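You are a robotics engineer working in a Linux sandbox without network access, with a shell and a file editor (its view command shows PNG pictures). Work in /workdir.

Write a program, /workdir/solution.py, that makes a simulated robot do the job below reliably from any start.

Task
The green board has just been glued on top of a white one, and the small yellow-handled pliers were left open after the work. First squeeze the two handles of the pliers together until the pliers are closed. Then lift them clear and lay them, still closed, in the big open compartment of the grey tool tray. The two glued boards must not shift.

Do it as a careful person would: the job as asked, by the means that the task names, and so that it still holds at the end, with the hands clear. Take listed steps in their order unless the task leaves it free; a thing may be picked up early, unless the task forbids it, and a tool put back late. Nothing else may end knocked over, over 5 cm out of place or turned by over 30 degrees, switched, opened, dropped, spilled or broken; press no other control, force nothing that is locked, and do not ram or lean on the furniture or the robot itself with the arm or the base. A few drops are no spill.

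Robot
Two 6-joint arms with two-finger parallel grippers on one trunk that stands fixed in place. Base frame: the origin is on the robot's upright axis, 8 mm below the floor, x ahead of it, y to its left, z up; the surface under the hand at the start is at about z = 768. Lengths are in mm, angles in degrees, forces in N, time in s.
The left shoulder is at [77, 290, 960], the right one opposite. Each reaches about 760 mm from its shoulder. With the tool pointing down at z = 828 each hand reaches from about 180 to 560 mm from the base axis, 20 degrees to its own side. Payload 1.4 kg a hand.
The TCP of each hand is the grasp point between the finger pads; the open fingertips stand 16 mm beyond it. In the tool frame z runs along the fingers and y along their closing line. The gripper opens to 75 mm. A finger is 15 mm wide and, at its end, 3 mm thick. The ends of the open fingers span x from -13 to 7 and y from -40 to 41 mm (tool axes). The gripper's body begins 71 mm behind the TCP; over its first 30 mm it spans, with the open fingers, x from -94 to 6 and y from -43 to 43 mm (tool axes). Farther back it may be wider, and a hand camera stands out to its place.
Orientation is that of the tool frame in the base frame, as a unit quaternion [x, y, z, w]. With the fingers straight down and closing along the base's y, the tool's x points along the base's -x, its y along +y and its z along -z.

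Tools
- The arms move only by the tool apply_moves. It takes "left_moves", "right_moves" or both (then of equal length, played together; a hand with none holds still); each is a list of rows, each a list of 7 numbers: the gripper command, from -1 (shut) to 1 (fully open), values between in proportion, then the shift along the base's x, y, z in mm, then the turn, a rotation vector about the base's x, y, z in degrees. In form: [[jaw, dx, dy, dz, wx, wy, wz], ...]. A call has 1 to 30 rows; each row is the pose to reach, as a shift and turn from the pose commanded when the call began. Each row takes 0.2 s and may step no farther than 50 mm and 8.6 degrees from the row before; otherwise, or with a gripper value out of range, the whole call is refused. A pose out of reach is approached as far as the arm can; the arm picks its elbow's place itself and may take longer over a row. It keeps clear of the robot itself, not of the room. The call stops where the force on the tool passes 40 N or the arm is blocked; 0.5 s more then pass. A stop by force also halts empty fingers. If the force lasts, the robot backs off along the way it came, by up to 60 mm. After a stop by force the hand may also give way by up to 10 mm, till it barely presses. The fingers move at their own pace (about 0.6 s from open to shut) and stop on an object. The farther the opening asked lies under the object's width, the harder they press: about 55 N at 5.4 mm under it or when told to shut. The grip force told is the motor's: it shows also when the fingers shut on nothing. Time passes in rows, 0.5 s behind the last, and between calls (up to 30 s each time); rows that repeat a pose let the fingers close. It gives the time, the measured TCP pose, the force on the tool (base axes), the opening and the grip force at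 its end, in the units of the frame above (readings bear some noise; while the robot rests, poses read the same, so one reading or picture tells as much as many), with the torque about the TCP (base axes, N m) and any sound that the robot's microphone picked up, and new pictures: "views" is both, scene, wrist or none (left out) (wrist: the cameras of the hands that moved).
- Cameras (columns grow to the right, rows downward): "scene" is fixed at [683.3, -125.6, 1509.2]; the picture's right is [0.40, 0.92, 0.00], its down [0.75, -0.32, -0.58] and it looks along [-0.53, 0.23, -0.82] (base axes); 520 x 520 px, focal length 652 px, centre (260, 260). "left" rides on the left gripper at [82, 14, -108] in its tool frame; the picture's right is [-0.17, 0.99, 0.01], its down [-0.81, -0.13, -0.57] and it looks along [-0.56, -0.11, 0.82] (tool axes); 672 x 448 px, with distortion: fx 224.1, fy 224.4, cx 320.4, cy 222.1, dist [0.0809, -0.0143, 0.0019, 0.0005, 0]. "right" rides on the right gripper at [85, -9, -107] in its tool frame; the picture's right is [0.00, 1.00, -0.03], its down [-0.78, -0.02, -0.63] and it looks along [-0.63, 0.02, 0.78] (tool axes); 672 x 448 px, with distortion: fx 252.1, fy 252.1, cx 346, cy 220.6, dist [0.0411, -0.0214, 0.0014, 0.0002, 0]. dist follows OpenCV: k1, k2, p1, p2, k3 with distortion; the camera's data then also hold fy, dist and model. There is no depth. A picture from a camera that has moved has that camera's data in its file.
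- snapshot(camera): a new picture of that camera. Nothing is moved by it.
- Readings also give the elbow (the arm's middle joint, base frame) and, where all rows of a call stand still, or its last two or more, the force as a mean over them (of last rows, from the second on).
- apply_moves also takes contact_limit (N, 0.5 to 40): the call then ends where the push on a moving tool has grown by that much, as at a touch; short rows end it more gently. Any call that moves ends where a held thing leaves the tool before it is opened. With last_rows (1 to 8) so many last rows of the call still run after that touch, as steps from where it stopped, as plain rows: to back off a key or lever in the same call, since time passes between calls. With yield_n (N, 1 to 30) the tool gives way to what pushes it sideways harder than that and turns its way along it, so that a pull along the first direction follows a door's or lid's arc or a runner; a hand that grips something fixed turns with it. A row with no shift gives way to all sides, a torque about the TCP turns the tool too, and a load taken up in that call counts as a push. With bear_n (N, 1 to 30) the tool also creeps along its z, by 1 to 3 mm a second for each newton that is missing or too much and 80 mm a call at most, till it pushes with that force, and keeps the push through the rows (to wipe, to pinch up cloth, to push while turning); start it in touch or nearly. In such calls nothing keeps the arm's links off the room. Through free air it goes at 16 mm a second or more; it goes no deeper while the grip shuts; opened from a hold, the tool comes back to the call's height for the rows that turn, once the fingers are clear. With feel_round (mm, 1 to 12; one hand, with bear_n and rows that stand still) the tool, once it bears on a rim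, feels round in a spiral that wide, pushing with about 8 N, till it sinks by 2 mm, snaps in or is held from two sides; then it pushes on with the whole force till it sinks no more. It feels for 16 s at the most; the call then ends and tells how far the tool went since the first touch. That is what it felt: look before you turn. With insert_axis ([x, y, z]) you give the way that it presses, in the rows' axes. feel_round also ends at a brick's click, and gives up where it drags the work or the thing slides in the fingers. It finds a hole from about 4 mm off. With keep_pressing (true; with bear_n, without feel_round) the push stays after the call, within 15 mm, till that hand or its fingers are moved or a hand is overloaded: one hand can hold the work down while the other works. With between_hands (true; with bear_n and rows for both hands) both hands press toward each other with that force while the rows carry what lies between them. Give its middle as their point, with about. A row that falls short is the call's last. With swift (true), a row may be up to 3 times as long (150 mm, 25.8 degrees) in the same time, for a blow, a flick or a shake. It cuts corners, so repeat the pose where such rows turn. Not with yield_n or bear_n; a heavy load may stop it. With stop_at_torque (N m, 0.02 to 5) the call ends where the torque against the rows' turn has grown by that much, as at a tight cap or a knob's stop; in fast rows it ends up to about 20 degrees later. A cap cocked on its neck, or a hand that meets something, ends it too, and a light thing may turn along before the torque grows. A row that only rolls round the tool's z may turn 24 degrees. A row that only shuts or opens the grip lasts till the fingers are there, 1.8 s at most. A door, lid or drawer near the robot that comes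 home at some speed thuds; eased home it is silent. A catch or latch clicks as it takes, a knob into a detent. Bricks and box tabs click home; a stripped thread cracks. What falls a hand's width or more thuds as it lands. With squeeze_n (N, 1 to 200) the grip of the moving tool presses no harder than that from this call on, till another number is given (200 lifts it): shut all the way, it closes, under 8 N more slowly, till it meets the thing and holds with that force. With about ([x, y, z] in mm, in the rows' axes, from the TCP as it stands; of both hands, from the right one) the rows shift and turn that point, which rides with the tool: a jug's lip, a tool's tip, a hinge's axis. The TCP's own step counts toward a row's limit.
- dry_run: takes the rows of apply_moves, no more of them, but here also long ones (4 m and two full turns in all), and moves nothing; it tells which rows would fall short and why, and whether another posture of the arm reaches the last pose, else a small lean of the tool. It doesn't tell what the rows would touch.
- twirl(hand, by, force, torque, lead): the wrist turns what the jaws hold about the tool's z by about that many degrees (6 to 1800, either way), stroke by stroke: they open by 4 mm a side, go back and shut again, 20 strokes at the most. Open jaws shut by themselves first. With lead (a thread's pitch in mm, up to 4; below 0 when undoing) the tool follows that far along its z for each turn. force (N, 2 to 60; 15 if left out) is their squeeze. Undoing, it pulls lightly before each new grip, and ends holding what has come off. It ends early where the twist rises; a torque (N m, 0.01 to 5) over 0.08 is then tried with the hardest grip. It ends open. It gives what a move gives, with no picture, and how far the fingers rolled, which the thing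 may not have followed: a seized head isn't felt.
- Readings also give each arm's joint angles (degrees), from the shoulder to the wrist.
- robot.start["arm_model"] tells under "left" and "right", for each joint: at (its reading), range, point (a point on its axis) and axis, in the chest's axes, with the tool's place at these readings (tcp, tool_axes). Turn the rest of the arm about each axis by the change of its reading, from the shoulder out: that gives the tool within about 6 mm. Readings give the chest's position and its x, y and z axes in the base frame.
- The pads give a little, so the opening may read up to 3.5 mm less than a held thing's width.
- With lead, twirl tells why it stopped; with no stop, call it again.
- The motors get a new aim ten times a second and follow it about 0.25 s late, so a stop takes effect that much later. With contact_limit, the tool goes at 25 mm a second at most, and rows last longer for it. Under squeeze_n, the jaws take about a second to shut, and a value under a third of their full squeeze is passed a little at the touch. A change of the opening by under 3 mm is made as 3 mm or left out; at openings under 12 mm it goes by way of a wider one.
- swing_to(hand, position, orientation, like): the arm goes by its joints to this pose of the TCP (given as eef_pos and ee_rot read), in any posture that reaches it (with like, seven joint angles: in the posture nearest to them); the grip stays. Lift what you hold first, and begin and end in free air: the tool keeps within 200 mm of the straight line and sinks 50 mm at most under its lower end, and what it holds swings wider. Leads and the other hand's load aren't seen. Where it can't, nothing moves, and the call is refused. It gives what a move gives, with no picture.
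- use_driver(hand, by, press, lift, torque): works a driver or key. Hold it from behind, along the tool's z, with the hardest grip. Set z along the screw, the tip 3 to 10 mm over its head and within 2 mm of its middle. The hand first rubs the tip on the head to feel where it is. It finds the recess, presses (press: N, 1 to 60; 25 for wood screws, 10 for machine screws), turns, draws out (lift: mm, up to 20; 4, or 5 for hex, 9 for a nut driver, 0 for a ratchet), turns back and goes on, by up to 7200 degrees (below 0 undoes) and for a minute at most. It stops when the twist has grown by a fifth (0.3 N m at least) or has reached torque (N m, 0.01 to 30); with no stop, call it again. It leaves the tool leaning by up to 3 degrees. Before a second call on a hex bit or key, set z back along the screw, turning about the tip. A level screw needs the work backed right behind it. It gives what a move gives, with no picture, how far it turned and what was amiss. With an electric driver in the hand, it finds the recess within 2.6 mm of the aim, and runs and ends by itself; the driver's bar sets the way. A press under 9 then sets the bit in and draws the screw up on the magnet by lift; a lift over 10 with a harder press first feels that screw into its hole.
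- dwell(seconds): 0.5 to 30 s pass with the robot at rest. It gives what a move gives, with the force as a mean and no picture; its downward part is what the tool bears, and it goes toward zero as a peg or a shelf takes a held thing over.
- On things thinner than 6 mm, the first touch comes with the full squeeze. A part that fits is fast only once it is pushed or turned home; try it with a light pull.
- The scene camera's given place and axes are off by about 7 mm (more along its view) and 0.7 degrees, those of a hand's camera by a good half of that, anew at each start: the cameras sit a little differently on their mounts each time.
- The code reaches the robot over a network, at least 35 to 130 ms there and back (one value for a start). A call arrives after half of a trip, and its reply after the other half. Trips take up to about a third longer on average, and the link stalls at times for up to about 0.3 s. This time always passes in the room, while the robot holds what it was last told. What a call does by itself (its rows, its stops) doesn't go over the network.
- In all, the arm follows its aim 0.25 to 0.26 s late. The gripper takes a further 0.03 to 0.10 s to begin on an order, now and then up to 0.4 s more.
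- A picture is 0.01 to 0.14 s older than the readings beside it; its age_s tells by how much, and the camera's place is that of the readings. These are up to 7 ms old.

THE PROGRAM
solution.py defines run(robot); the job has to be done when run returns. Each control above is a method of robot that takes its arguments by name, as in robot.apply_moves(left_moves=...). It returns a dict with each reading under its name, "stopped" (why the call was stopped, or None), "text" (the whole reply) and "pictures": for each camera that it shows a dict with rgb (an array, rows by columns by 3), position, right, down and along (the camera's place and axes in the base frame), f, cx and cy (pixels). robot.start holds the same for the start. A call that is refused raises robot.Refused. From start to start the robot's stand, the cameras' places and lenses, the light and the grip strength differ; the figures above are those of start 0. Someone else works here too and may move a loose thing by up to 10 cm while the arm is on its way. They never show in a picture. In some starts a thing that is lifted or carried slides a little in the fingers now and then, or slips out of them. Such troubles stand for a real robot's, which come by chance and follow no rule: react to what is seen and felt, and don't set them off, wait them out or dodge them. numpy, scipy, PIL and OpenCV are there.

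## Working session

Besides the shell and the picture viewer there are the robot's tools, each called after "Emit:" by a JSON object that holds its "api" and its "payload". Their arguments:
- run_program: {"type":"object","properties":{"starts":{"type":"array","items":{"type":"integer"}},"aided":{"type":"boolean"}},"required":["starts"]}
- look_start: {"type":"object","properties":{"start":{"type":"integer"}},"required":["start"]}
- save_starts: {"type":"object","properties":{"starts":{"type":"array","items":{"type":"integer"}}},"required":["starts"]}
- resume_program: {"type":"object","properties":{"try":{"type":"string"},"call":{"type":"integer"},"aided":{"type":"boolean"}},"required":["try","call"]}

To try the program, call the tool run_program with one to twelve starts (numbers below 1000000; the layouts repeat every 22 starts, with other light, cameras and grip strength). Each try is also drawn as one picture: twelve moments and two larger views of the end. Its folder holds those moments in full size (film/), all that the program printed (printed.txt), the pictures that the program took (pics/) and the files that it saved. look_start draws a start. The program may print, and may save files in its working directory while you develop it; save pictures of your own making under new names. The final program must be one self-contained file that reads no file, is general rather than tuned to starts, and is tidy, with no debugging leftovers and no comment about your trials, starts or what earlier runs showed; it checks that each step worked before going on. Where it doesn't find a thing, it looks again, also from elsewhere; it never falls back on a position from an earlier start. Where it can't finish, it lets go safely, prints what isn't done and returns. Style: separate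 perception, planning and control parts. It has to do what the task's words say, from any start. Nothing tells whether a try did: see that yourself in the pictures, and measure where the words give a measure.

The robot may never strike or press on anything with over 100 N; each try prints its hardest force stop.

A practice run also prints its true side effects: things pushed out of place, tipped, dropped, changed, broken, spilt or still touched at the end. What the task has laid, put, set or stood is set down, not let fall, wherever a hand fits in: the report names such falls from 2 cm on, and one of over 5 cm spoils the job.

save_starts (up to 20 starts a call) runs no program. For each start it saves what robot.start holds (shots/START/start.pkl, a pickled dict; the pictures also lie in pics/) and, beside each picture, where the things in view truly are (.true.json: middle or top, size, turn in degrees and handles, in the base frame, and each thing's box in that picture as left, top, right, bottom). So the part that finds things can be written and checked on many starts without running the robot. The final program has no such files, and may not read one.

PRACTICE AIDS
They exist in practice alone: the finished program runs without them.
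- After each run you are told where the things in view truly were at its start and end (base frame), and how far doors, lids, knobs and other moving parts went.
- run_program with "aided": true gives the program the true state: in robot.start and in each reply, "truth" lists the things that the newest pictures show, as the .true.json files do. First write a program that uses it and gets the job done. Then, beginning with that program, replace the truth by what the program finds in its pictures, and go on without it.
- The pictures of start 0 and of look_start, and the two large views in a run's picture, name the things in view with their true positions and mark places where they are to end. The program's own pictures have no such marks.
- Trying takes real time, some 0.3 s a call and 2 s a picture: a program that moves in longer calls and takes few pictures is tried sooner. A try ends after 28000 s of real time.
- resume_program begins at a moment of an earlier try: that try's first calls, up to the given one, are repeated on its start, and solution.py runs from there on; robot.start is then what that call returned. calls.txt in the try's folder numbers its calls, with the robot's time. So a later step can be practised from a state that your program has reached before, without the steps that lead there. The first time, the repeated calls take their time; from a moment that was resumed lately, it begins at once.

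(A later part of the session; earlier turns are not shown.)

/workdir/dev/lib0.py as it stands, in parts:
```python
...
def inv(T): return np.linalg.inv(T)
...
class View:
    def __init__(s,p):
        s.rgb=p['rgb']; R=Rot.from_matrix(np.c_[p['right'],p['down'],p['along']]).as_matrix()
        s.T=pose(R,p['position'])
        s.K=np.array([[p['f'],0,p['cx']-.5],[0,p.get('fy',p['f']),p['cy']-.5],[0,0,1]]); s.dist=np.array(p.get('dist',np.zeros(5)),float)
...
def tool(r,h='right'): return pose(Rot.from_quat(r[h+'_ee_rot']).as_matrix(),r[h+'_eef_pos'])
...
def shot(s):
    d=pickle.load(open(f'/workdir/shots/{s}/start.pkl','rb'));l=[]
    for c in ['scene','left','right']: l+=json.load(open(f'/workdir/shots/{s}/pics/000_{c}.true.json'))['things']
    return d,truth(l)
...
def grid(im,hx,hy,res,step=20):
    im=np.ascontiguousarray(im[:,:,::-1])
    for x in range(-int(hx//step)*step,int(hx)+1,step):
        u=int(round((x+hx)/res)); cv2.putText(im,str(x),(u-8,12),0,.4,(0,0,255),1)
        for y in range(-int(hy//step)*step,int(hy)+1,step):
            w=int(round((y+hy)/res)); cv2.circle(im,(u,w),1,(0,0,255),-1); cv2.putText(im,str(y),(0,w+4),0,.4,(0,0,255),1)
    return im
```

```bash
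cd /workdir/dev && cat > p1_perception.py <<'EOF'
"""Squeeze the small pliers shut and lay them in the big compartment of the tool tray.

The arm's readings are too rough for handles that are 7 mm thick, so the right hand
finds its own place with its camera: the fingertips tell how the camera is mounted,
the board's outline or the tray's bit holes tell where the camera is.

Lengths are in mm and angles in degrees. A pose is a 4 x 4 matrix.
"""
from dataclasses import dataclass, replace
from itertools import product

import cv2
import numpy as np
from scipy.ndimage import map_coordinates
from scipy.optimize import least_squares
from scipy.spatial.transform import Rotation

# ======================================================================= shapes

ROUGH_TABLE_Z = 765.0           # only seeds the search; the cameras measure the height

# A finger, in the tool frame.
TIP_Z = 16.0
TIP_FRONT, TIP_BACK = 5.0, -6.7
TIP_THICKNESS = 2.7
TIP_INSET = 0.25                # of the visible inner face behind the pad
FINGER_FLARE = 0.18             # growth of the thickness per mm of height
FINGER_RAKE = 0.8               # retreat of the back edge per mm of height

# The glued boards. Frame: middle of the green top face.
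BOARD_HALF = np.array([60.0, 50.0])
BOARD_THICKNESS = 12.0
STACK_HEIGHT = 2 * BOARD_THICKNESS

# The pliers at size 1. Frame: the pivot, x toward the handles.
HANDLE_FROM, HANDLE_TO = 16.0, 61.0
HANDLE_RADIUS = 3.65
NOSE_LENGTH = 35.5
PIVOT_HEIGHT = 5.0
OPEN_SPREAD, SHUT_SPREAD = 12.0, 4.0        # angle of each handle to the middle line

# The tray at size 1. Frame: its middle, at the height of the plate with the bit holes.
PLATE_HEIGHT = 19.2
RIM_Z, FLOOR_Z = 5.8, -16.4
RIM_HALF = np.array([87.5, 98.2])
HOLE_PITCH = np.array([7.83, 6.13])
HOLES = np.array([[-71.2 + (i - j % 2 / 2) * HOLE_PITCH[0], -76.9 + j * HOLE_PITCH[1], 0.0]
                  for j in range(7) for i in range(15)])
BAY_MIDDLE = np.array([-20.5, 31.0])        # the big compartment
BAY_HALF = np.array([63.5, 63.5])

UP = np.array([0.0, 0.0, 1.0])


# ===================================================================== geometry

def make_pose(position, rotation=Rotation.identity()):
    pose = np.eye(4)
    pose[:3, :3], pose[:3, 3] = rotation.as_matrix(), position
    return pose


def level_pose(position, yaw):
    return make_pose(position, Rotation.from_euler("z", yaw, degrees=True))


def step_pose(step):
    """The pose for a shift and a rotation vector."""
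    return make_pose(step[:3], Rotation.from_rotvec(step[3:6], degrees=True))


def step_between(start, goal):
    """The shift and the rotation vector, in base axes, that lead from start to goal."""
    turn = Rotation.from_matrix(goal[:3, :3] @ start[:3, :3].T)
    return np.r_[goal[:3, 3] - start[:3, 3], turn.as_rotvec(degrees=True)]


def stepped(pose, step):
    """The pose shifted and turned about its own origin, in base axes."""
    turn = Rotation.from_rotvec(step[3:6], degrees=True)
    return make_pose(pose[:3, 3] + step[:3], turn * Rotation.from_matrix(pose[:3, :3]))


def raised(pose, height):
    return make_pose(UP * height) @ pose


def inverse(pose):
    return np.linalg.inv(pose)


def transform(pose, points):
    return np.asarray(points, float) @ pose[:3, :3].T + pose[:3, 3]


def yaw_of(pose):
    return np.degrees(np.arctan2(pose[1, 0], pose[0, 0]))


def tilt_of(pose):
    return np.degrees(np.arccos(min(1.0, abs(pose[2, 2]))))


def unit(vectors):
    return vectors / np.linalg.norm(vectors, axis=-1, keepdims=True)


def box_distance(points, middle, half):
    """Distance in x and y of points from a rectangle, below 0 inside it."""
    over = np.abs(np.asarray(points)[..., :2] - middle) - half
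    return np.linalg.norm(np.maximum(over, 0), axis=-1) + np.minimum(over.max(axis=-1), 0)


def softened(residuals, width):
    """Residuals whose squares grow only logarithmically beyond the width."""
    return np.sign(residuals) * width * np.sqrt(np.log1p((residuals / width) ** 2))


# =================================================================== perception

@dataclass
class Board:
    pose: np.ndarray


@dataclass
class Tray:
    pose: np.ndarray
    size: float

    def to_base(self, points):
        return transform(self.pose, np.asarray(points) * self.size)

    def from_base(self, points):
        return transform(inverse(self.pose), points) / self.size


@dataclass
class Pliers:
    pose: np.ndarray
    size: float
    spread: float

    def along(self, distances):
        """Points on the middle line, by their distances from the pivot at size 1."""
        return transform(self.pose, np.multiply.outer(distances, [self.size, 0, 0]))


class View:
    """A picture, balanced so that the table is white, with its camera's lens and pose."""

    def __init__(self, picture):
        rgb = np.asarray(picture["rgb"], np.float32)
        brightness = rgb.mean(axis=2)
        self.rgb = rgb / np.median(rgb[brightness >= np.percentile(brightness, 70)], axis=0)
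        self.grey = self.rgb.mean(axis=2)
        axes = np.column_stack([picture["right"], picture["down"], picture["along"]])
        self.pose = make_pose(picture["position"], Rotation.from_matrix(axes))
        self.focal = np.array([picture["f"], picture.get("fy", picture["f"])])
        self.centre = np.array([picture["cx"], picture["cy"]]) - 0.5
        self.dist = np.asarray(picture.get("dist", np.zeros(5)), float)

    def _distorted(self, flat):
        k1, k2, p1, p2, k3 = self.dist
        x, y = flat[..., 0], flat[..., 1]
        r2 = np.minimum(x * x + y * y, 3.0)         # the polynomial folds back farther out
        gain = 1 + r2 * (k1 + r2 * (k2 + r2 * k3))
        return np.stack([x * gain + 2 * p1 * x * y + p2 * (r2 + 2 * x * x),
                         y * gain + 2 * p2 * x * y + p1 * (r2 + 2 * y * y)], axis=-1)

    def pixels(self, points):
        seen = transform(inverse(self.pose), points)
        flat = seen[..., :2] / np.maximum(seen[..., 2:], 1.0)
        return self._distorted(flat) * self.focal + self.centre

    def rays(self, pixels):
        flat = wanted = (np.asarray(pixels, float) - self.centre) / self.focal
        for _ in range(10):
            flat = flat + wanted - self._distorted(flat)
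        return unit(np.insert(flat, 2, 1.0, axis=-1)) @ self.pose[:3, :3].T

    def on_level(self, pixels, z):
        """Where the pixels' rays meet the height z."""
        rays, eye = self.rays(pixels), self.pose[:3, 3]
        return eye + rays * (z - eye[2]) / np.minimum(rays[..., 2:], -0.02)

    def holds(self, pixels, margin=2):
        limit = np.array(self.grey.shape[::-1]) - 1 - margin
        return np.all((pixels >= margin) & (pixels <= limit), axis=-1)

    def yellow(self):
        red, green, blue = cv2.split(self.rgb)
        return np.minimum(red, green) - blue - np.maximum(green - red, 0)

    def green(self):
        red, green, blue = cv2.split(cv2.GaussianBlur(self.rgb, (0, 0), 1.0))
        return (green - blue - 2 * np.maximum(red - green, 0)) / (green + 0.1)

    def blue(self):
        red, _, blue = cv2.split(cv2.GaussianBlur(self.rgb, (0, 0), 1.0))
        return (blue - red) / (blue + 0.1)


def sample(image, pixels, order=1):
    return map_coordinates(image, [pixels[..., 1], pixels[..., 0]], order=order, mode="nearest")


def blobs(mask, least):
    """The pixels of each connected patch of the mask, the biggest first."""
    _, labels, stats, _ = cv2.connectedComponentsWithStats(mask.astype(np.uint8))
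    areas = stats[1:, cv2.CC_STAT_AREA]
    return [np.argwhere(labels == k + 1)[:, ::-1] for k in np.argsort(-areas) if areas[k] >= least]


def in_work_area(points):
    return box_distance(points, [400, -50], [280, 450]) < 0


def fit_outline(view, image, guess, outline, doubt, reaches, colour=None):
    """Fit a dark thing's outline to the picture; give its pose and the edge points that agree.

    outline(pose) gives points of the outline with the directions along it and outward.
    doubt is how far each of the pose's six numbers may be off, reaches are the search
    widths in pixels, and colour is a map that has to be higher inside than outside.
    """
    image = cv2.GaussianBlur(image, (0, 0), 0.6)
    step = np.zeros(6)
    for reach in reaches:
        pose = guess @ step_pose(step)
        points, along, outward = outline(pose)
        at, ahead, beyond = (view.pixels(transform(pose, points + shift))
                             for shift in (0, along, outward))
        normals = unit((ahead - at)[:, ::-1] * [1, -1])
        normals *= np.sign(np.sum((beyond - at) * normals, axis=1))[:, None]
        offsets = np.linspace(-reach, reach, 81)
        lines = at[:, None] + offsets[:, None] * normals[:, None]
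        rise = np.gradient(sample(image, lines, order=3), offsets, axis=1) * view.holds(lines)
        if colour is not None:
            aside = 3 * normals[:, None]
            rise *= sample(colour, lines - aside) - sample(colour, lines + aside) > 0.08
        edges = at + offsets[rise.argmax(axis=1), None] * normals
        found = rise.max(axis=1) > 0.04

        def misses(trial):
            where = view.pixels(transform(guess @ step_pose(trial), points))
            return np.sum((where - edges) * normals, axis=1) * found

        width = reach / 4
        step = least_squares(lambda trial: np.r_[softened(misses(trial), width) / width,
                                                 trial / doubt], step).x
    return guess @ step_pose(step), found & (np.abs(misses(step)) < 0.6)


def finger_outline(opening):
    """The outline of both fingers' ends as the hand's camera sees it, in the tool frame."""
    inner = opening / 2 + TIP_INSET
    outer = inner + TIP_THICKNESS
    finger = (
        [([TIP_FRONT, outer + FINGER_FLARE * h, TIP_Z - h], [0, FINGER_FLARE, -1], [0, 1, 0])
         for h in np.linspace(4, 24, 14)]
        + [([TIP_FRONT, inner + TIP_THICKNESS * part, TIP_Z], [0, 1, 0], [1, 0, 0])
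           for part in np.linspace(0.4, 0.65, 4)]
        + [([x, inner, TIP_Z], [1, 0, 0], [0, -1, 0])
           for x in np.linspace(TIP_FRONT - 3, TIP_BACK + 3, 6)]
        + [([TIP_BACK - FINGER_RAKE * h, inner, TIP_Z - h], [FINGER_RAKE, 0, 1], [0, -1, 0])
           for h in np.linspace(4, 20, 14)])
    both = np.concatenate([np.array(finger), np.array(finger) * [1, -1, 1]])
    return both[:, 0], both[:, 1], both[:, 2]


def find_fingers(view, tool, opening):
    """The tool's pose by the fingers in the picture, or None if they don't show well."""
    points, along, outward = finger_outline(opening)
    shade = cv2.GaussianBlur(np.log(view.grey + 0.05), (0, 0), 1.0)
    shifts = np.array(list(product(np.arange(-10, 10.1), np.arange(-10, 10.1, 2),
                                   np.arange(-15, 15.1, 3)))) @ view.pose[:3, :3].T
    outside, inside = (sample(shade, view.pixels(transform(tool, points + side * outward)
                                                 + shifts[:, None])) for side in (1.3, -1.3))
    guess = make_pose(shifts[np.minimum(outside - inside, 0.7).mean(axis=1).argmax()]) @ tool
    pose, agree = fit_outline(view, view.grey, guess, lambda _: (points, along, outward),
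                              np.array([10, 10, 10, 0.4, 0.4, 0.4]), (3, 2, 1.5, 1.5))
    return pose if agree.mean() > 0.9 else None


def fit_board(view, guess, tilt_doubt):
    """The green board's pose by its outline, or None if the outline isn't near the guess."""
    def outline(pose):
        eye = transform(inverse(pose), view.pose[:3, 3])
        rows = []
        for axis, side in product((0, 1), (-1, 1)):
            outward, along = side * np.eye(3)[axis], np.eye(3)[1 - axis]
            flank_shows = side * eye[axis] > BOARD_HALF[axis]
            middle = outward * BOARD_HALF[axis] - UP * BOARD_THICKNESS * flank_shows
            rows += [(middle + along * part * (BOARD_HALF[1 - axis] - 5), along, outward)
                     for part in np.linspace(-1, 1, 40)]
        return np.array(rows).transpose(1, 0, 2)

    doubt = np.array([30, 30, 30, tilt_doubt, tilt_doubt, 15])
    pose, agree = fit_outline(view, view.rgb[..., 2], guess, outline, doubt,
                              (16, 8, 4, 2, 1.5), view.green())
    sides = agree.reshape(4, -1).mean(axis=1)
    return pose if sides.mean() > 0.45 and np.sort(sides)[1] > 0.25 else None


def find_board(view, table_z, tilt_doubt):
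    """The green board's pose, wherever it is in the picture, or None."""
    top = table_z + STACK_HEIGHT
    for patch in blobs((view.green() > 0.15) | (view.yellow() > 0.3), 800):
        spots = view.on_level(patch, top - 3)
        middle, sides, yaw = cv2.minAreaRect(spots[:, :2].astype(np.float32))
        misfit = np.sort(sides)[::-1] / (2 * BOARD_HALF) - 1
        if in_work_area(middle) and np.abs(misfit).max() < 0.3:
            for turn in (0, 90) if sides[0] > sides[1] else (90, 0):
                pose = fit_board(view, level_pose([*middle, top], yaw + turn), tilt_doubt)
                if pose is not None and tilt_of(pose) < 12:
                    return pose
    return None


def hole_map(view, pose, half, cell):
    """A map of a plane, round the pose's origin, that is high at small dark spots."""
    x, y = np.meshgrid(*(np.arange(-h, h + cell / 2, cell) for h in half))
    points = transform(pose, np.stack([x, y, np.zeros_like(x)], axis=-1))
    pixels = view.pixels(points)
    plane = sample(view.grey, pixels)
    around = cv2.morphologyEx(plane, cv2.MORPH_CLOSE, np.ones((int(7 / cell) | 1,) * 2))
    dark = (around - plane) / (around + 0.15) * view.holds(pixels)
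    return cv2.GaussianBlur(dark.astype(np.float32), (0, 0), 0.9 / cell), points


def match_holes(view, middle):
    """The level pose and the size with which the bit holes fit best near a point."""
    cell, half = 1.25, 55
    dark, points = hole_map(view, make_pose(middle), (100, 100), cell)
    dark -= cv2.GaussianBlur(dark, (0, 0), 3 / cell)
    pattern = HOLES - HOLES.mean(axis=0)
    best = (-np.inf,)
    for yaw, size in product(np.arange(0, 180, 2.0), np.arange(0.88, 1.13, 0.03)):
        spots = transform(level_pose([0, 0, 0], yaw), pattern * size)[:, :2] / cell
        stencil = np.zeros((2 * half + 1,) * 2, np.float32)
        stencil[tuple(np.rint(spots + half).astype(int).T[::-1])] = 1
        _, score, _, (column, row) = cv2.minMaxLoc(cv2.matchTemplate(dark, stencil, cv2.TM_CCORR))
        if score > best[0]:
            best = (score, level_pose(points[row + half, column + half], yaw), size)
    _, pose, size = best
    return Tray(pose @ make_pose(-HOLES.mean(axis=0) * size), size)


def spot_holes(view, tray):
    """The pixels of the dark spots next to where the holes should be, and which are real."""
    offsets = np.array(list(product(np.arange(-3, 3.1, 0.5), repeat=2)))
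    border = np.abs(offsets).max(axis=1) > 2.7
    pixels = view.pixels(tray.to_base(HOLES[:, None] + np.insert(offsets, 2, 0, axis=1)))
    shade = sample(view.grey, pixels)
    around, deepest = np.median(shade[:, border], axis=1), shade.min(axis=1)
    weights = np.maximum((0.6 * around + 0.4 * deepest)[:, None] - shade, 1e-9)
    weights /= weights.sum(axis=1, keepdims=True)
    real = ((around - deepest > 0.15 * (around + 0.15)) & (weights[:, border].sum(axis=1) < 0.12)
            & view.holds(pixels).all(axis=1))
    return np.einsum("ij,ijk->ik", weights, pixels), real


def fit_holes(view, tray, doubt, size_doubt):
    """Refine a tray by its bit holes; give it with the number of holes that agree."""
    def varied(step):
        return Tray(tray.pose @ step_pose(step), tray.size * (1 + step[6] / 100))

    step = np.zeros(7)
    for width in (2.0, 1.0, 0.5):
        spots, real = spot_holes(view, varied(step))

        def misses(trial):
            return (view.pixels(varied(trial).to_base(HOLES)) - spots)[real]

        step = least_squares(lambda trial: np.r_[softened(misses(trial).ravel(), width) / width,
                                                 trial / np.r_[doubt, size_doubt]], step).x
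    return varied(step), np.sum(np.linalg.norm(misses(step), axis=1) < 0.7)


def rim_contrast(view, tray):
    """How much darker than their surroundings the places are where the rim should be."""
    contrasts = []
    for axis, side in product((0, 1), (-1, 1)):
        outward, along = side * np.eye(3)[axis], np.eye(3)[1 - axis]
        rim = (outward * RIM_HALF[axis] + UP * RIM_Z
               + np.outer(np.linspace(-0.85, 0.85, 30) * RIM_HALF[1 - axis], along))
        pixels = view.pixels(tray.to_base(rim[:, None] + np.outer([-6, -1, 0, 1, 6], outward)))
        shade = np.log(sample(view.grey, pixels) + 0.1)
        contrast = np.minimum(shade[:, 0], shade[:, -1]) - shade[:, 1:-1].mean(axis=1)
        contrasts.append(np.clip(contrast, -0.05, 0.2) * view.holds(pixels).all(axis=1))
    return np.mean(contrasts) / 0.2


def find_tray(view, table_z, size=None):
    """The tray, by its bit holes and its rim, or None.

    Without a size it is taken to stand level on the table, which tells its size.
    With one, its distance and its tilt against the camera are measured.
    """
    plate_z = table_z + PLATE_HEIGHT * (size or 1)
    dark, points = hole_map(view, make_pose([380, 0, plate_z]), (240, 330), 1.5)
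    for window in ((1, 9), (9, 1)):                 # lines are no holes
        dark = dark - cv2.morphologyEx(dark, cv2.MORPH_OPEN, np.ones(window))
    density = cv2.GaussianBlur(dark, (0, 0), 9)
    free = np.array([20, 20, 20, 5, 5, 10])
    for _ in range(3):
        row, column = np.unravel_index(density.argmax(), density.shape)
        cv2.circle(density, (int(column), int(row)), 40, 0, -1)
        tray, agreeing = fit_holes(view, match_holes(view, points[row, column]), free, 0.01)
        if agreeing < 30:
            continue

        # The holes repeat, so the pattern's ends and the rim have to tell which is which.
        middle = HOLES.mean(axis=0) + [HOLE_PITCH[0] * 3 / 14, 0, 0]
        shifts = [np.r_[HOLE_PITCH * [i + j % 2 / 2, j], 0]
                  for i, j in product(range(-8, 9), range(-3, 4))]
        choices = [replace(tray, pose=tray.pose @ level_pose((middle + shift) * tray.size, turn)
                           @ make_pose(-middle * tray.size))
                   for shift, turn in product(shifts, (0, 180))]
        tray = max(choices, key=lambda c: spot_holes(view, c)[1].mean() + rim_contrast(view, c))

        eye = view.pose[:3, 3]
        ratio = size / tray.size if size else (
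            (plate_z - eye[2]) / (tray.to_base(HOLES.mean(axis=0))[2] - eye[2]))
        tray = Tray(make_pose((tray.pose[:3, 3] - eye) * (ratio - 1)) @ tray.pose,
                    tray.size * ratio)
        tray, agreeing = fit_holes(view, tray, free, 0.01)
        if agreeing >= 35 and rim_contrast(view, tray) > 0.1 and tilt_of(tray.pose) < 12:
            return tray
    return None


def find_screwdriver(view, tray):
    """Points, in the tray's frame, along the line of a blue tool in the big compartment."""
    height = tray.to_base([0, 0, FLOOR_Z + 7])[2]
    for patch in blobs(view.blue() > 0.35, 60):
        spots = tray.from_base(view.on_level(patch, height))[:, :2]
        middle = spots.mean(axis=0)
        if box_distance(middle, BAY_MIDDLE, BAY_HALF) < 0:
            direction = np.linalg.svd(spots - middle, full_matrices=False)[2][0]
            return middle + np.outer(np.arange(-90, 91, 3), direction)
    return None


def handle_cover(pliers, eye, rays, blur):
    """How far each ray is covered by a handle, from 0 to 1."""
    cover = 0
    start = transform(inverse(pliers.pose), eye) / pliers.size
    rays = rays @ pliers.pose[:3, :3]
    for angle in np.radians([-pliers.spread, pliers.spread]):
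        axis = np.array([np.cos(angle), np.sin(angle), 0])
        slant = rays @ axis
        square = np.maximum(1 - slant ** 2, 1e-3)
        aside = np.abs(np.cross(rays, axis) @ start) / np.sqrt(square)
        along = (start @ axis - slant * (rays @ start)) / square
        cap = np.abs(slant) * np.sqrt(np.maximum(HANDLE_RADIUS ** 2 - aside ** 2, 0) / square)
        depth = np.minimum(HANDLE_RADIUS - aside,
                           np.minimum(along - HANDLE_FROM, HANDLE_TO - along) + cap)
        cover = cover + 0.5 + 0.5 * np.tanh(depth / blur)
    return np.minimum(cover, 1)


@dataclass
class HandleSight:
    """What one picture shows of the handles: how yellow each ray round them is."""
    eye: np.ndarray
    rays: np.ndarray
    cover: np.ndarray
    blur: float

    def middle_at(self, z):
        ray = self.cover @ self.rays
        return self.eye + ray * (z - self.eye[2]) / ray[2]


def sight_handles(view, z):
    """The yellow handles, lying at about the height z, or None."""
    yellow = view.yellow()
    joined = cv2.dilate((yellow > 0.25).astype(np.uint8), np.ones((5, 5)))
    best, strongest = None, 0.0
    for patch in blobs(joined, 80):
        values = yellow[patch[:, 1], patch[:, 0]]
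        full = np.sort(values)[-30]
        core = patch[values > 0.65 * full]
        spots = view.on_level(core, z)
        middle = np.median(spots, axis=0)
        radii = np.linalg.norm(spots - middle, axis=1)
        if in_work_area(middle) and 10 < np.percentile(radii, 85) < 35 and full > strongest:
            best, strongest = (core[radii < 40], middle), full
    if best is None:
        return None
    core, middle = best
    mask = np.zeros(yellow.shape, np.uint8)
    mask[core[:, 1], core[:, 0]] = 1
    near, wide = (cv2.dilate(mask, np.ones((k, k))) > 0 for k in (7, 15))
    ground = np.median(yellow[wide & ~near])
    peak = np.maximum(cv2.dilate(cv2.blur(yellow, (3, 3)), np.ones((9, 9))), 0.65 * strongest)
    cover = np.clip(((yellow - ground) / (peak - ground) - 0.2) / 0.55, 0, 1)
    eye = view.pose[:3, 3]
    return HandleSight(eye, view.rays(np.argwhere(wide)[:, ::-1]), cover[wide],
                       np.linalg.norm(middle - eye) / view.focal[0])


def fit_pliers(sights, z, size=None):
    """The pliers that fit the sights best, or None if nothing fits.

    With one sight they are taken to lie level with their pivot at the height z.
    With more, their height and slope are measured too.
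    """
    middle = (HANDLE_FROM + HANDLE_TO) / 2
    loose = len(sights) > 1

    def varied(values):
        x, y, yaw, spread, growth, lift, slope = values
        scale = (size or 1) * (1 + growth / 100)
        turn = Rotation.from_euler("ZY", [yaw, slope * loose], degrees=True)
        pose = make_pose([x, y, z + lift * loose], turn) @ make_pose([-middle * scale, 0, 0])
        return Pliers(pose, scale, abs(spread))

    def misses(values):
        pliers = varied(values)
        return np.concatenate([handle_cover(pliers, s.eye, s.rays, s.blur) - s.cover
                               for s in sights] + [values[4:] / [1 if size else 20, 50, 30]])

    x, y, _ = sights[0].middle_at(z)
    starts = sorted((np.array([x, y, yaw, spread, 0, 0, 0]) for yaw in range(0, 360, 15)
                     for spread in (SHUT_SPREAD, OPEN_SPREAD)),
                    key=lambda values: np.sum(misses(values) ** 2))
    best = min((least_squares(misses, start, ftol=1e-4, max_nfev=25) for start in starts[:4]),
               key=lambda fit: fit.cost)
    pliers = varied(best.x)
    misfit = 2 * best.cost / sum(np.sum(s.cover ** 2) for s in sights)
    return pliers if misfit < 0.2 and 0.75 < pliers.size < 1.3 else None
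EOF
cat > t1.py <<'EOF'
import sys,time
from p1_perception import *
from lib0 import shot,tool
np.set_printoptions(precision=1,suppress=True,linewidth=220)
cam=sys.argv[1]
w=lambda a,p=360:(a+p/2)%p-p/2
for s in (map(int,sys.argv[2:]) if len(sys.argv)>2 else range(40)):
    d,T=shot(s); v=View(d['pictures'][cam]); t0=time.time(); o=f'{s} '
    if cam!='scene':
        F=find_fingers(v,tool(d,cam),75); o+='F '+('-' if F is None else 'ok')
    g=T['green printed cover'];t=T['grey tool tray'];h=T['pliers handle'];p=T['small pliers']
    B=find_board(v,765,.7 if cam=='scene' else 6)
    if B is None: print(o,'no board'); continue
    o+=f" B {B[:3,3]-g['centre']-[0,0,6]} {w(yaw_of(B)-g['yaw'],180):.1f} {tilt_of(B):.1f}"
    W=level_pose(np.array(g['centre'])+[0,0,6],g['yaw']+(180 if abs(w(yaw_of(B)-g['yaw']))>90 else 0))
    v.pose=W@inverse(B)@v.pose; tz=W[2,3]-24
    t1=time.time()
    tr=find_tray(v,tz)
    if tr is None: o+=' NO TRAY'
    else:
        sd=find_screwdriver(v,tr)
        o+=f" T {tr.pose[:2,3]-t['centre'][:2]} {w(yaw_of(tr.pose)-t['yaw']+180):.1f} {tilt_of(tr.pose):.1f} {tr.size/((t['size'][0]+t['size'][1])/382):.3f} n{spot_holes(v,tr)[1].sum()} r{rim_contrast(v,tr):.2f} {None if sd is None else sd.mean(0)}"
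    t2=time.time()
    si=sight_handles(v,tz+29); P=si and fit_pliers([si],tz+29)
    if P is None: o+=' NO PLIERS'
    else: o+=f" P {P.pose[:2,3]-h['pivot'][:2]} {w(yaw_of(P.pose)-p['yaw']+180):.1f} {P.spread:.1f} {P.size/(p['size'][1]/83):.3f}"
    print(o,f'{t1-t0:.1f} {t2-t1:.1f} {time.time()-t2:.1f}')
EOF
python3 t1.py scene
```

```text
0  B [5.5 7.6 0.5] -0.0 2.7 T [8.3 0.6] -0.6 1.9 1.009 n98 r0.39 [18.   9.2] P [0.8 0.1] 62.9 13.2 0.999 0.1 1.5 0.1
1  B [ -8.8 -11.8 -11.6] 0.9 0.2 T [0.8 2.6] 0.2 0.3 1.025 n105 r0.19 [28.4 10.5] P [-0.7  0.7] 62.8 13.2 1.011 0.1 1.5 0.1
2  B [ -9.6 -12.   -9.1] -0.1 1.0 T [-0.1  4. ] 0.2 0.8 1.022 n105 r0.29 [28.2  7.6] P [-0.6 -1. ] 64.0 12.9 1.026 0.1 1.4 0.1
3  B [-8.4 -4.5 -9.4] -0.0 1.2 T [1.3 4.4] -0.1 1.2 1.011 n105 r0.30 [34.2  4.4] P [1.2 0.1] 64.3 13.1 1.010 0.1 1.4 0.1
4  B [-18.8   1.3   1.5] -0.4 0.6 T [-0.5  1.4] -0.5 0.3 1.023 n105 r0.28 [26.1 14.7] P [-1.5  0.9] 62.9 14.1 0.968 0.1 1.5 0.1
5  B [-9.4  7.6  1. ] -0.3 1.1 T [-2.8 -0.2] -0.2 1.6 1.011 n105 r0.40 [30.5 10.5] P [-0.4  1.2] 62.8 13.7 0.970 0.1 1.5 0.1
6  B [-24.5  -0.  -18.5] 0.5 0.3 T [9.3 3.1] -0.1 0.3 1.021 n98 r0.21 [23.6  9.6] P [-0.6  0.3] 63.2 13.2 0.995 0.1 1.5 0.1
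7  B [ -1.6 -11.3  15.3] -0.6 1.0 T [-0.9  4.2] 0.0 1.9 1.008 n105 r0.17 [33.2  6.6] P [-0.4  1.5] 63.9 13.0 1.002 0.1 1.5 0.1
8  B [ -9.7 -24.6  -1.1] -0.2 0.7 T [6.3 4.9] 0.3 0.9 1.015 n98 r0.39 [24.7  5.6] P [0.6 0.6] 63.7 13.0 0.995 0.1 1.5 0.1
9  B [-10.8  -1.5 -10.1] 0.1 0.5 T [1.4 1.9] -0.0 0.3 1.022 n105 r0.13 [29.5  8.8] P [-1.   0.6] 63.0 13.3 1.005 0.1 1.5 0.1
10  B [-12.7  -4.8 -10.2] -0.4 0.9 T [0.8 5.8] -0.3 0.8 1.022 n105 r0.34 [25.5  8.5] P [-0.5  0.4] 63.6 13.2 0.980 0.1 2.3 0.1
11  B [-2.2 -0.1 -0.1] -0.6 1.1 T [-0.   4.4] 0.4 1.1 1.005 n105 r0.37 [26.4  5. ] P [ 0.8 -0.2] 64.3 13.1 1.013 0.1 1.5 0.1
12  B [-2.6 -7.5 -6.6] 0.3 1.1 T [0.9 0.4] 0.1 1.0 1.013 n105 r0.40 [31.2 11.1] P [0.5 0.8] 62.9 13.4 0.990 0.1 1.5 0.1
13  B [ -7.7  -3.5 -13.2] -0.8 0.7 T [8.3 2.5] 0.3 0.5 1.019 n98 r0.35 [14.9 12. ] P [ 0.5 -0.2] 63.4 13.3 0.991 0.1 1.5 0.1
14  B [ 9.6  3.7 -4.3] -0.2 0.2 T [-11.3  -1.3] 0.0 0.5 1.019 n98 r0.34 None P [1.4 2. ] 63.7 14.1 0.954 0.1 1.5 0.1
15  B [-6.8 -6.1 11.1] -0.3 1.1 T [-0.8 -0.7] 0.2 1.4 1.011 n105 r0.29 [25.7 10.4] P [0.9 0.8] 62.9 13.4 0.993 0.1 1.5 0.1
16  B [ -2.1 -13.7 -12. ] 0.5 1.0 T [-0.4  0.8] 0.1 0.9 1.016 n105 r0.34 [29.3 11.4] P [-0.2  0.6] 63.0 13.5 0.986 0.1 1.5 0.1
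17  B [ -8.4   2.2 -11.6] -0.1 0.3 T [-1.4  2.1] -0.0 0.3 1.024 n105 r0.18 [30.7  8.3] P [-0.2  1. ] 62.6 13.3 0.995 0.1 1.5 0.1
18  B [  2.9 -24.9 -14.9] 0.8 0.9 T [1.  4.9] 0.4 1.0 1.018 n105 r0.30 [32.7  4.8] P [0.5 0.8] 63.6 12.9 1.037 0.1 1.4 0.1
19  B [ 8.1 -0.4  1.2] 0.4 4.2 T [ 8.3 -1. ] -0.4 3.5 1.009 n98 r0.31 [24.4  9.6] P [ 0.9 -1.3] 62.6 13.4 0.985 0.1 1.4 0.1
20  B [ 5.9  2.3 -4. ] -0.6 0.2 T [-2.2  1. ] 0.0 0.3 1.022 n105 r0.37 [28.9 13.8] P [-0.7  0.5] 62.9 13.6 0.983 0.1 1.4 0.1
21  B [ -6.7  -6.5 -21.9] 0.3 0.9 T [10.1  0.6] -0.4 0.2 1.019 n98 r0.21 [14.7 13.7] P [-0.8 -0.3] 62.9 13.2 0.994 0.1 1.4 0.1
22  B [-10.2 -10.4  -7.4] 0.2 0.6 T [8.3 1. ] -0.5 0.3 1.014 n98 r0.30 [17.4  8.6] P [-0.1  0.3] 63.2 13.2 1.002 0.1 1.3 0.1
23  B [ 0.6 -2.4 -8.8] -0.6 0.2 T [5.9 8.7] 0.1 0.3 1.021 n87 r0.30 [27.9  1.9] P [-0.1  0.1] 63.3 13.1 0.996 0.1 1.4 0.1
24  B [ -9.9  -3.6 -11.7] 0.1 0.6 T [-0.6  2.1] 0.2 0.1 1.025 n105 r0.36 [25.9 12.1] P [-1.3  0.6] 63.1 13.6 0.997 0.1 1.4 0.1
25  B [-12.3   4.2 -21.8] 0.3 0.7 T [0.9 2.8] -0.0 0.4 1.023 n105 r0.14 [29.6  9.7] P [0.3 1.2] 63.1 13.4 0.994 0.1 1.4 0.1
26  B [ 8.  17.5  7.6] 0.4 0.5 T [-0.5  1.1] -0.8 1.1 1.020 n105 r0.32 [31.7 14.2] P [-0.3  0.3] 62.9 13.4 0.995 0.1 1.3 0.1
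27  B [ -6.9 -14.3  -9.5] -0.6 1.2 T [5.5 5.4] 0.2 0.8 1.022 n98 r0.25 [23.6  5.6] P [-1.2  0.9] 63.4 12.9 1.023 0.1 1.3 0.1
28  B [-6.3  4.7 -6.4] -0.1 1.8 T [1.4 5. ] 0.1 1.4 1.009 n105 r0.34 [33.   6.1] P [-0.1  0.6] 63.9 13.1 0.991 0.1 1.3 0.1
29  B [  2.7 -13.4  -1.7] -0.2 0.3 T [6.4 5.7] 0.2 0.8 1.022 n98 r0.26 [23.8  5.1] P [-0.9  0.1] 63.7 12.6 1.046 0.1 1.3 0.1
30  B [ -9.3   6.9 -11.4] -0.5 0.4 T [-3.3  1.9] -0.1 0.4 1.021 n105 r0.40 [25.6 11.5] P [-0.9  1.8] 62.6 13.9 0.979 0.1 1.3 0.1
31  B [ -3.3 -11.6  -2.1] 0.5 1.4 T [ 0.2 -0.8] 0.3 1.5 1.012 n105 r0.27 [29.8  8.8] P [-0.5  1. ] 63.1 13.7 0.979 0.1 1.3 0.1
32  B [  2.6   6.  -29.1] 0.1 0.9 T [0.6 3.3] -0.4 0.1 1.023 n105 r0.17 [25.4 14.4] P [-0.7  1.7] 63.1 13.4 0.993 0.1 1.3 0.1
33  B [-3.7 -1.3 -7.2] -0.7 0.4 T [7.6 1.3] 0.5 0.5 1.019 n98 r0.17 [17.7  9.3] P [ 0.2 -0.2] 63.4 13.0 1.007 0.1 1.4 0.1
34  B [ -1.6   0.7 -12.9] 0.1 0.4 T [1.4 0.9] -0.1 0.2 1.016 n105 r0.34 [32.4 11.2] P [0.2 0.6] 62.9 13.2 1.004 0.1 1.3 0.1
35  B [-4.3 -7.3 -8.4] -0.1 1.4 T [8.7 1.8] 0.3 0.8 1.016 n98 r0.37 [14.8 13.2] P [0.2 0.1] 62.9 13.4 0.992 0.1 1.3 0.1
36  B [-3.  -3.5  0.3] -0.3 0.9 T [-0.6 -0.2] 0.0 1.0 1.012 n105 r0.38 [27.1 17. ] P [-0.6  1.3] 62.4 13.8 0.962 0.1 1.3 0.1
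37  B [-0.8 -2.7 -7. ] -0.9 1.1 T [-0.7  0.1] 0.2 0.9 1.015 n105 r0.36 [25.1 10.1] P [1.  1.4] 63.3 13.7 0.977 0.1 1.3 0.1
38  B [-0.7  4.1 -3.3] -0.5 2.5 T [-0.3 -1.1] -0.1 2.3 1.008 n105 r0.49 [31.3 10.5] P [0.5 0.3] 62.6 13.6 0.975 0.1 1.3 0.1
39  B [-4.   3.9 -7.3] -0.3 0.7 T [-1.4  1.5] -0.1 0.6 1.019 n105 r0.21 [27.1  9.4] P [-0.2  0.5] 63.1 13.5 1.007 0.1 1.4 0.1
```

```bash
cd /workdir/dev && sed -i 's/key=lambda c: spot_holes(view, c)\[1\].mean() + rim_contrast(view, c))/key=lambda c: 5 * spot_holes(view, c)[1].mean() + rim_contrast(view, c))/' p1_perception.py && cat > t2.py <<'EOF'
import pickle
from p1_perception import *
from lib0 import shot,tool,grid
np.set_printoptions(precision=2,suppress=True,linewidth=220)
L=pickle.load(open('/workdir/runs/003_start0/log.pkl','rb'))
out=[]
for i in range(2,15):
    v=View(L[i][1]['pictures']['right']); tr=find_tray(v,768,.985)
    if tr is None: print(L[i][0],None);continue
    print(L[i][0],tr.pose[:3,3],round(yaw_of(tr.pose),1),round(tilt_of(tr.pose),1),spot_holes(v,tr)[1].sum(),round(rim_contrast(v,tr),2),tr.from_base(v.pose[:3,3]))
    if i in (11,14):
        X,Y=np.meshgrid(np.arange(-105,105.1,.33),np.arange(-115,115.1,.33)); uv=v.pixels(tr.to_base(np.stack([X,Y,X*0+RIM_Z],-1))).astype(np.float32)
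        out.append(grid(cv2.remap(L[i][1]['pictures']['right']['rgb'],uv[...,0],uv[...,1],cv2.INTER_CUBIC),105,115,.33))
a=np.hstack(out)
im=L[9][1]['pictures']['right']['rgb'][40:100,215:275,::-1]; im2=L[9][1]['pictures']['right']['rgb'][130:190,295:355,::-1];im3=L[9][1]['pictures']['right']['rgb'][75:135,420:480,::-1]
b=cv2.resize(np.hstack([im,im2,im3]),(a.shape[1],a.shape[1]//3),interpolation=cv2.INTER_CUBIC)
cv2.imwrite('../tmp/z.png',np.vstack([a,b]))
EOF
python3 t2.py
```

```text
h160 [359.22 110.63 793.7 ] 5.3 1.3 103 0.19 [  -8.21 -265.94  282.81]
h110 [359.23 110.42 793.12] 5.4 1.2 84 0.17 [   5.83 -261.69  233.89]
h70 None
h45 None
half [360.05 109.1  793.2 ] 5.1 1.3 77 0.14 [   6.48 -263.59  156.24]
shut [360.63 107.94 793.56] 5.0 1.3 105 0.12 [   5.45 -263.74  156.77]
up70 None
pitch20 [362.6  108.25 794.62] 5.1 1.4 92 0.18 [ -10.72 -287.8   156.56]
yaw0 [364.67 106.83 793.2 ] 5.0 1.3 68 0.12 [ -46.33 -185.02  231.88]
tray-45 [365.16 111.01 792.53] 5.2 1.7 101 0.21 [-60.63  66.22 197.25]
tray-45low [364.47 110.78 793.  ] 5.2 1.9 86 0.26 [-62.08  69.41 148.97]
tray45 [363.78 115.25 794.48] 5.3 1.8 37 0.47 [-82.38 -39.45 160.26]
tray45low [363.49 114.58 794.23] 5.3 1.8 49 0.43 [-83.49 -39.98 124.34]
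```

View /workdir/tmp/z.png

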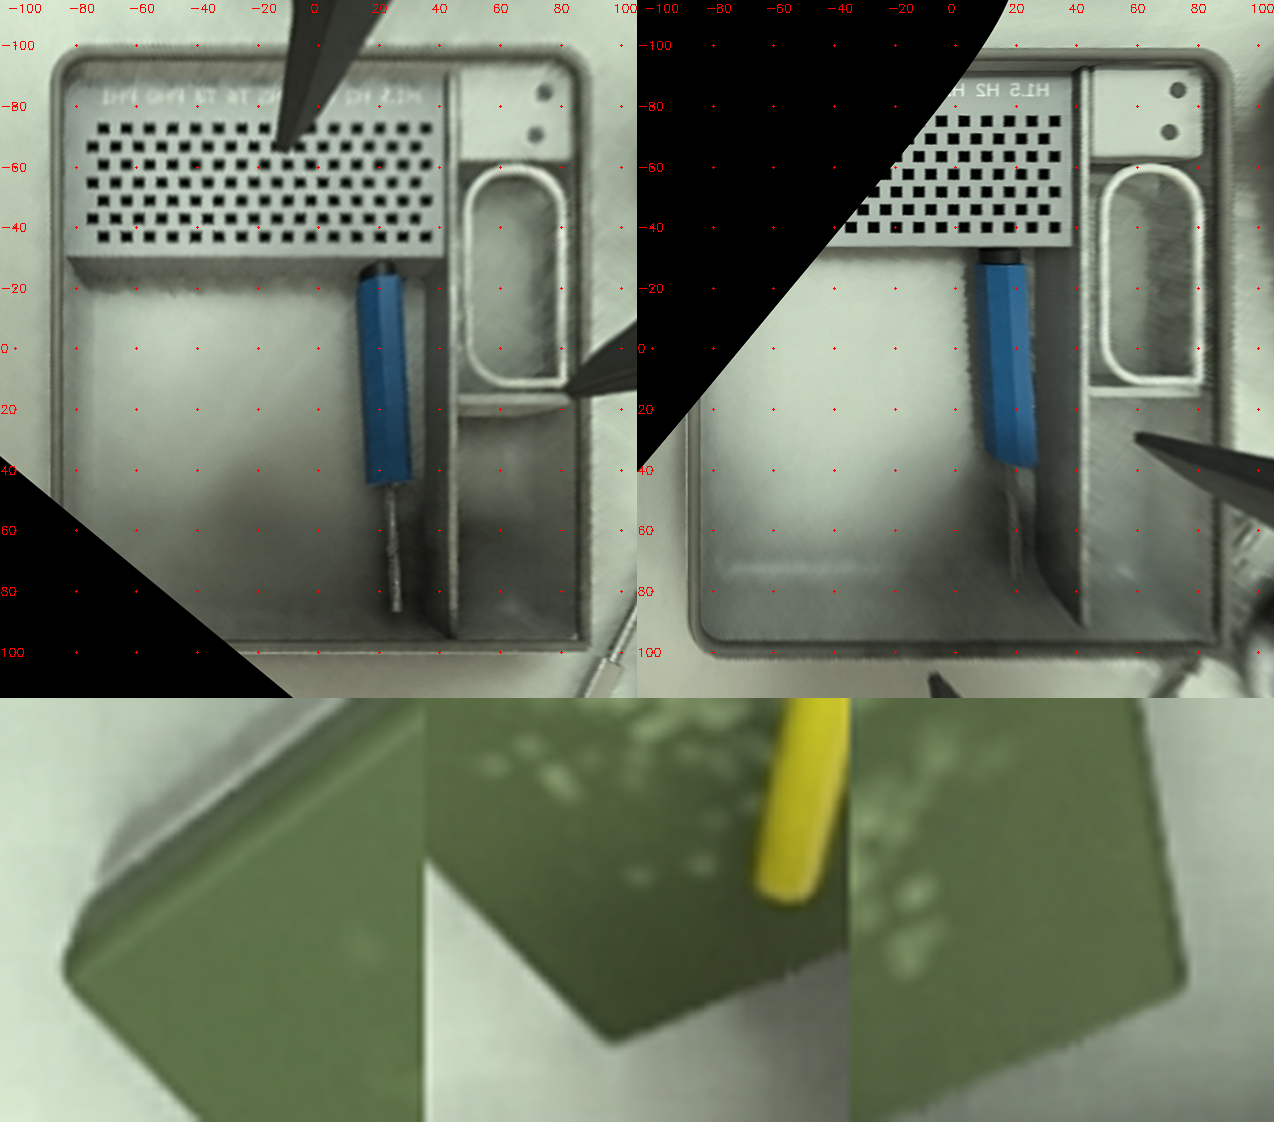

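```bash
cd /workdir && cat > solution.py <<'EOF'
import numpy as np, pickle
from scipy.spatial.transform import Rotation as Rot
def down(yaw,pitch=0):
    return (Rot.from_euler('z',yaw,degrees=True)*Rot.from_euler('y',180-pitch,degrees=True))
def run(robot):
    cmd={h:[np.array(robot.start[h+'_eef_pos']),Rot.from_quat(robot.start[h+'_ee_rot'])] for h in ('left','right')}
    f=open('out.txt','w')
    def go(pos=None,R=None,jaw=.4,step=30,hold=0,hand='right',d=None,pre=[],**kw):
        if R is None: R=cmd[hand][1]
        if pos is None: pos=cmd[hand][0]+(0 if d is None else np.array(d))
        d=np.array(pos)-cmd[hand][0]
        w=(R*cmd[hand][1].inv()).as_rotvec(degrees=True)
        n=int(max(1,np.ceil(np.linalg.norm(d)/step),np.ceil(np.linalg.norm(w)/7)))
        rows=[[jaw,*q,0,0,0] for q in pre]+[[jaw,*(d*k/n),*(w*k/n)] for k in range(1,n+1)]
        rows+= [rows[-1]]*hold
        kw[hand+'_moves']=[[float(x) for x in q] for q in rows]
        r=robot.apply_moves(**kw)
        cmd[hand]=[np.array(pos,float),R]
        return np.round(np.array(r[hand+'_eef_pos'])-base,1).tolist()
    T={t['name']+('_top' if 'top' in t else ''):t for t in robot.start['truth']}
    p=np.array(T['small pliers']['centre'])
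    yaw=62+(T['small pliers']['yaw']%360-180)
    a=np.array([np.cos(np.radians(yaw)),np.sin(np.radians(yaw)),0])
    base=p+25*a+[0,0,55]
    go([260,340,1000],down(0),hand='left')
    go(base+[0,0,60],down(yaw))
    P=lambda *a:print(*a,file=f)
    P('dn',go(base+[0,0,20]),go(base,step=4))
    for step in (1,3,15):
        o=[]
        for i in range(3):
            go(base+[0,0,15]); o.append(go(base,step=step))
        P('repeat',step,o)
    P('steps.5',[go(d=[0,0,-.5])[2] for i in range(12)])
    P('jaw',go(jaw=-.6,hold=2),go(jaw=.4,hold=2))
    go(base+[0,0,15]); e=go(base,step=3)
    P('relax',e,go(d=np.array(e)*.8),go(jaw=-.6,hold=2),go(jaw=.4,hold=2))
    P('pulses',[go(pre=[[0,0,-k]])[2] for k in range(4,16)])
    P('pulsesup',[go(pre=[[0,0,k]])[2] for k in range(0,12)])
    f.close()
EOF
```

```text
(no output)
```

Emit:
{"api": "run_program", "payload": {"starts": [2,4,10], "aided": true}}

```text
start 2: the program ran to its end; ended at 78 s after 65 calls; force stops 0; side effects: none; picture: runs/006_start2/film.png
truly, at the start (base frame, mm): small pliers middle [354.0, -228.0, 780.0], turned 174.0 degrees; pliers handle middle [349.0, -216.0, 781.0], turned to -0.0 degrees (shut -16.0, open 3.0); grey tool tray top [309.0, 2.0, 755.0], turned 179.0 degrees; green printed cover middle [354.0, -228.0, 770.0], turned 174.0 degrees; white printed plaque middle [354.0, -228.0, 758.0], turned 174.0 degrees; grey tool tray middle [331.0, -31.0, 765.0], turned 179.0 degrees; blue screwdriver middle [365.0, 1.0, 763.0], turned 174.0 degrees; crochet hook middle [448.0, 79.0, 755.0], turned 174.0 degrees; white yarn skein middle [504.0, -77.0, 791.0], turned -17.0 degrees; white yarn length middle [518.0, 82.0, 760.0]; yarn end middle [539.0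, -140.0, 758.0]; tweezer leg middle [578.0, -23.0, 756.0], turned to -0.0 degrees (shut 0.0, open 6.0); black tweezers middle [580.0, -17.0, 758.0], turned 174.0 degrees; hex driver middle [608.0, 58.0, 757.0], turned 174.0 degrees; white printed bracket middle [595.0, -415.0, 774.0], turned 174.0 degrees
truly, at the end (base frame, mm): small pliers middle [354.0, -228.0, 780.0], turned 174.0 degrees; pliers handle middle [349.0, -216.0, 781.0], turned to -0.0 degrees (shut -16.0, open 3.0); grey tool tray top [309.0, 2.0, 755.0], turned 179.0 degrees; green printed cover middle [354.0, -228.0, 770.0], turned 174.0 degrees; white printed plaque middle [354.0, -228.0, 758.0], turned 174.0 degrees; grey tool tray middle [331.0, -31.0, 765.0], turned 179.0 degrees; white yarn skein middle [504.0, -77.0, 791.0], turned -17.0 degrees; yarn end middle [539.0, -140.0, 758.0]; blue screwdriver middle [365.0, 1.0, 763.0], turned 174.0 degrees; tweezer leg middle [578.0, -23.0, 756.0], turned to -0.0 degrees (shut 0.0, open 6.0); black tweezers middle [580.0, -17.0, 758.0], turned 174.0 degrees; crochet hook middle [448.0, 79.0, 755.0], turned 174.0 degrees; white printed bracket middle [595.0, -415.0, 774.0], turned 174.0 degrees; white yarn length middle [518.0, 82.0, 760.0]; hex driver middle [608.0, 58.0, 757.0], turned 174.0 degrees
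truly, parts that move: pliers handle turns from -16 (shut) to 3 (open) degrees: -0 at the start, -0 to -0 on the way, -0 at the end; tweezer leg turns from 0 (shut) to 6 (open) degrees: -0 at the start, -0 to -0 on the way, -0 at the end

start 4: the program ran to its end; ended at 73 s after 65 calls; force stops 0; side effects: none; picture: runs/006_start4/film.png
truly, at the start (base frame, mm): small pliers middle [443.0, -86.0, 793.0], turned -176.0 degrees; pliers handle middle [436.0, -75.0, 794.0], turned to -0.0 degrees (shut -16.0, open 3.0); grey tool tray top [354.0, 136.0, 767.0], turned -176.0 degrees; green printed cover middle [443.0, -86.0, 783.0], turned -176.0 degrees; white printed plaque middle [443.0, -86.0, 771.0], turned -176.0 degrees; grey tool tray middle [378.0, 105.0, 778.0], turned -176.0 degrees; blue screwdriver middle [412.0, 141.0, 776.0], turned -176.0 degrees; crochet hook middle [481.0, 233.0, 768.0], turned -176.0 degrees; white yarn skein middle [563.0, 90.0, 804.0], turned -7.0 degrees; white yarn length middle [560.0, 262.0, 772.0]; yarn end middle [609.0, 34.0, 771.0]
truly, at the end (base frame, mm): small pliers middle [443.0, -86.0, 793.0], turned -176.0 degrees; pliers handle middle [436.0, -75.0, 794.0], turned to -0.0 degrees (shut -16.0, open 3.0); grey tool tray top [354.0, 136.0, 767.0], turned -176.0 degrees; green printed cover middle [443.0, -86.0, 783.0], turned -176.0 degrees; white printed plaque middle [443.0, -86.0, 771.0], turned -176.0 degrees; grey tool tray middle [378.0, 105.0, 778.0], turned -176.0 degrees; white yarn skein middle [563.0, 90.0, 804.0], turned -7.0 degrees; yarn end middle [609.0, 34.0, 771.0]; blue screwdriver middle [412.0, 141.0, 776.0], turned -176.0 degrees; tweezer leg middle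 [627.0, 156.0, 769.0], turned to -0.0 degrees (shut 0.0, open 6.0); black tweezers middle [628.0, 162.0, 771.0], turned -176.0 degrees; crochet hook middle [481.0, 233.0, 768.0], turned -176.0 degrees; white printed bracket middle [714.0, -227.0, 788.0], turned -176.0 degrees; white yarn length middle [560.0, 262.0, 772.0]; hex driver middle [642.0, 241.0, 770.0], turned -176.0 degrees
truly, parts that move: pliers handle turns from -16 (shut) to 3 (open) degrees: -0 at the start, -0 to -0 on the way, -0 at the end; tweezer leg turns from 0 (shut) to 6 (open) degrees: -0 at the start, -0 to -0 on the way, -0 at the end

start 10: the program ran to its end; ended at 79 s after 65 calls; force stops 0; side effects: none; picture: runs/006_start10/film.png
truly, at the start (base frame, mm): small pliers middle [332.0, -195.0, 789.0], turned 175.0 degrees; pliers handle middle [327.0, -184.0, 789.0], turned to -0.0 degrees (shut -16.0, open 3.0); grey tool tray top [287.0, 35.0, 763.0], turned 175.0 degrees; green printed cover middle [332.0, -195.0, 779.0], turned 175.0 degrees; white printed plaque middle [332.0, -195.0, 767.0], turned 175.0 degrees; grey tool tray middle [306.0, 1.0, 773.0], turned 175.0 degrees; blue screwdriver middle [336.0, 32.0, 772.0], turned 175.0 degrees; white yarn skein middle [478.0, -41.0, 799.0], turned -16.0 degrees; crochet hook middle [418.0, 114.0, 763.0], turned 175.0 degrees; white printed bracket middle [578.0, -376.0, 783.0], turned 175.0 degrees; white yarn length middle [502.0, 129.0, 767.0]; yarn end middle [515.0, -103.0, 767.0]; tweezer leg middle [551.0, 15.0, 765.0], turned to -0.0 degrees (shut 0.0, open 6.0); black tweezers middle [553.0, 21.0, 767.0], turned 175.0 degrees; hex driver middle [579.0, 97.0, 767.0], turned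 175.0 degrees; black usb charger middle [256.0, -775.0, 776.0], turned -165.0 degrees
truly, at the end (base frame, mm): small pliers middle [332.0, -195.0, 789.0], turned 175.0 degrees; pliers handle middle [327.0, -184.0, 789.0], turned to -0.0 degrees (shut -16.0, open 3.0); grey tool tray top [287.0, 35.0, 763.0], turned 175.0 degrees; green printed cover middle [332.0, -195.0, 779.0], turned 175.0 degrees; white printed plaque middle [332.0, -195.0, 767.0], turned 175.0 degrees; grey tool tray middle [306.0, 1.0, 773.0], turned 175.0 degrees; white yarn skein middle [478.0, -41.0, 799.0], turned -16.0 degrees; yarn end middle [515.0, -103.0, 767.0]; blue screwdriver middle [336.0, 32.0, 772.0], turned 175.0 degrees; tweezer leg middle [551.0, 15.0, 765.0], turned to -0.0 degrees (shut 0.0, open 6.0); black tweezers middle [553.0, 21.0, 767.0], turned 175.0 degrees; crochet hook middle [418.0, 114.0, 763.0], turned 175.0 degrees; white printed bracket middle [578.0, -376.0, 783.0], turned 175.0 degrees; white yarn length middle [502.0, 129.0, 767.0]; hex driver middle [579.0, 97.0, 767.0], turned 175.0 degrees
truly, parts that move: pliers handle turns from -16 (shut) to 3 (open) degrees: -0 at the start, -0 to -0 on the way, -0 at the end; tweezer leg turns from 0 (shut) to 6 (open) degrees: -0 at the start, -0 to -0 on the way, -0 at the end
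```

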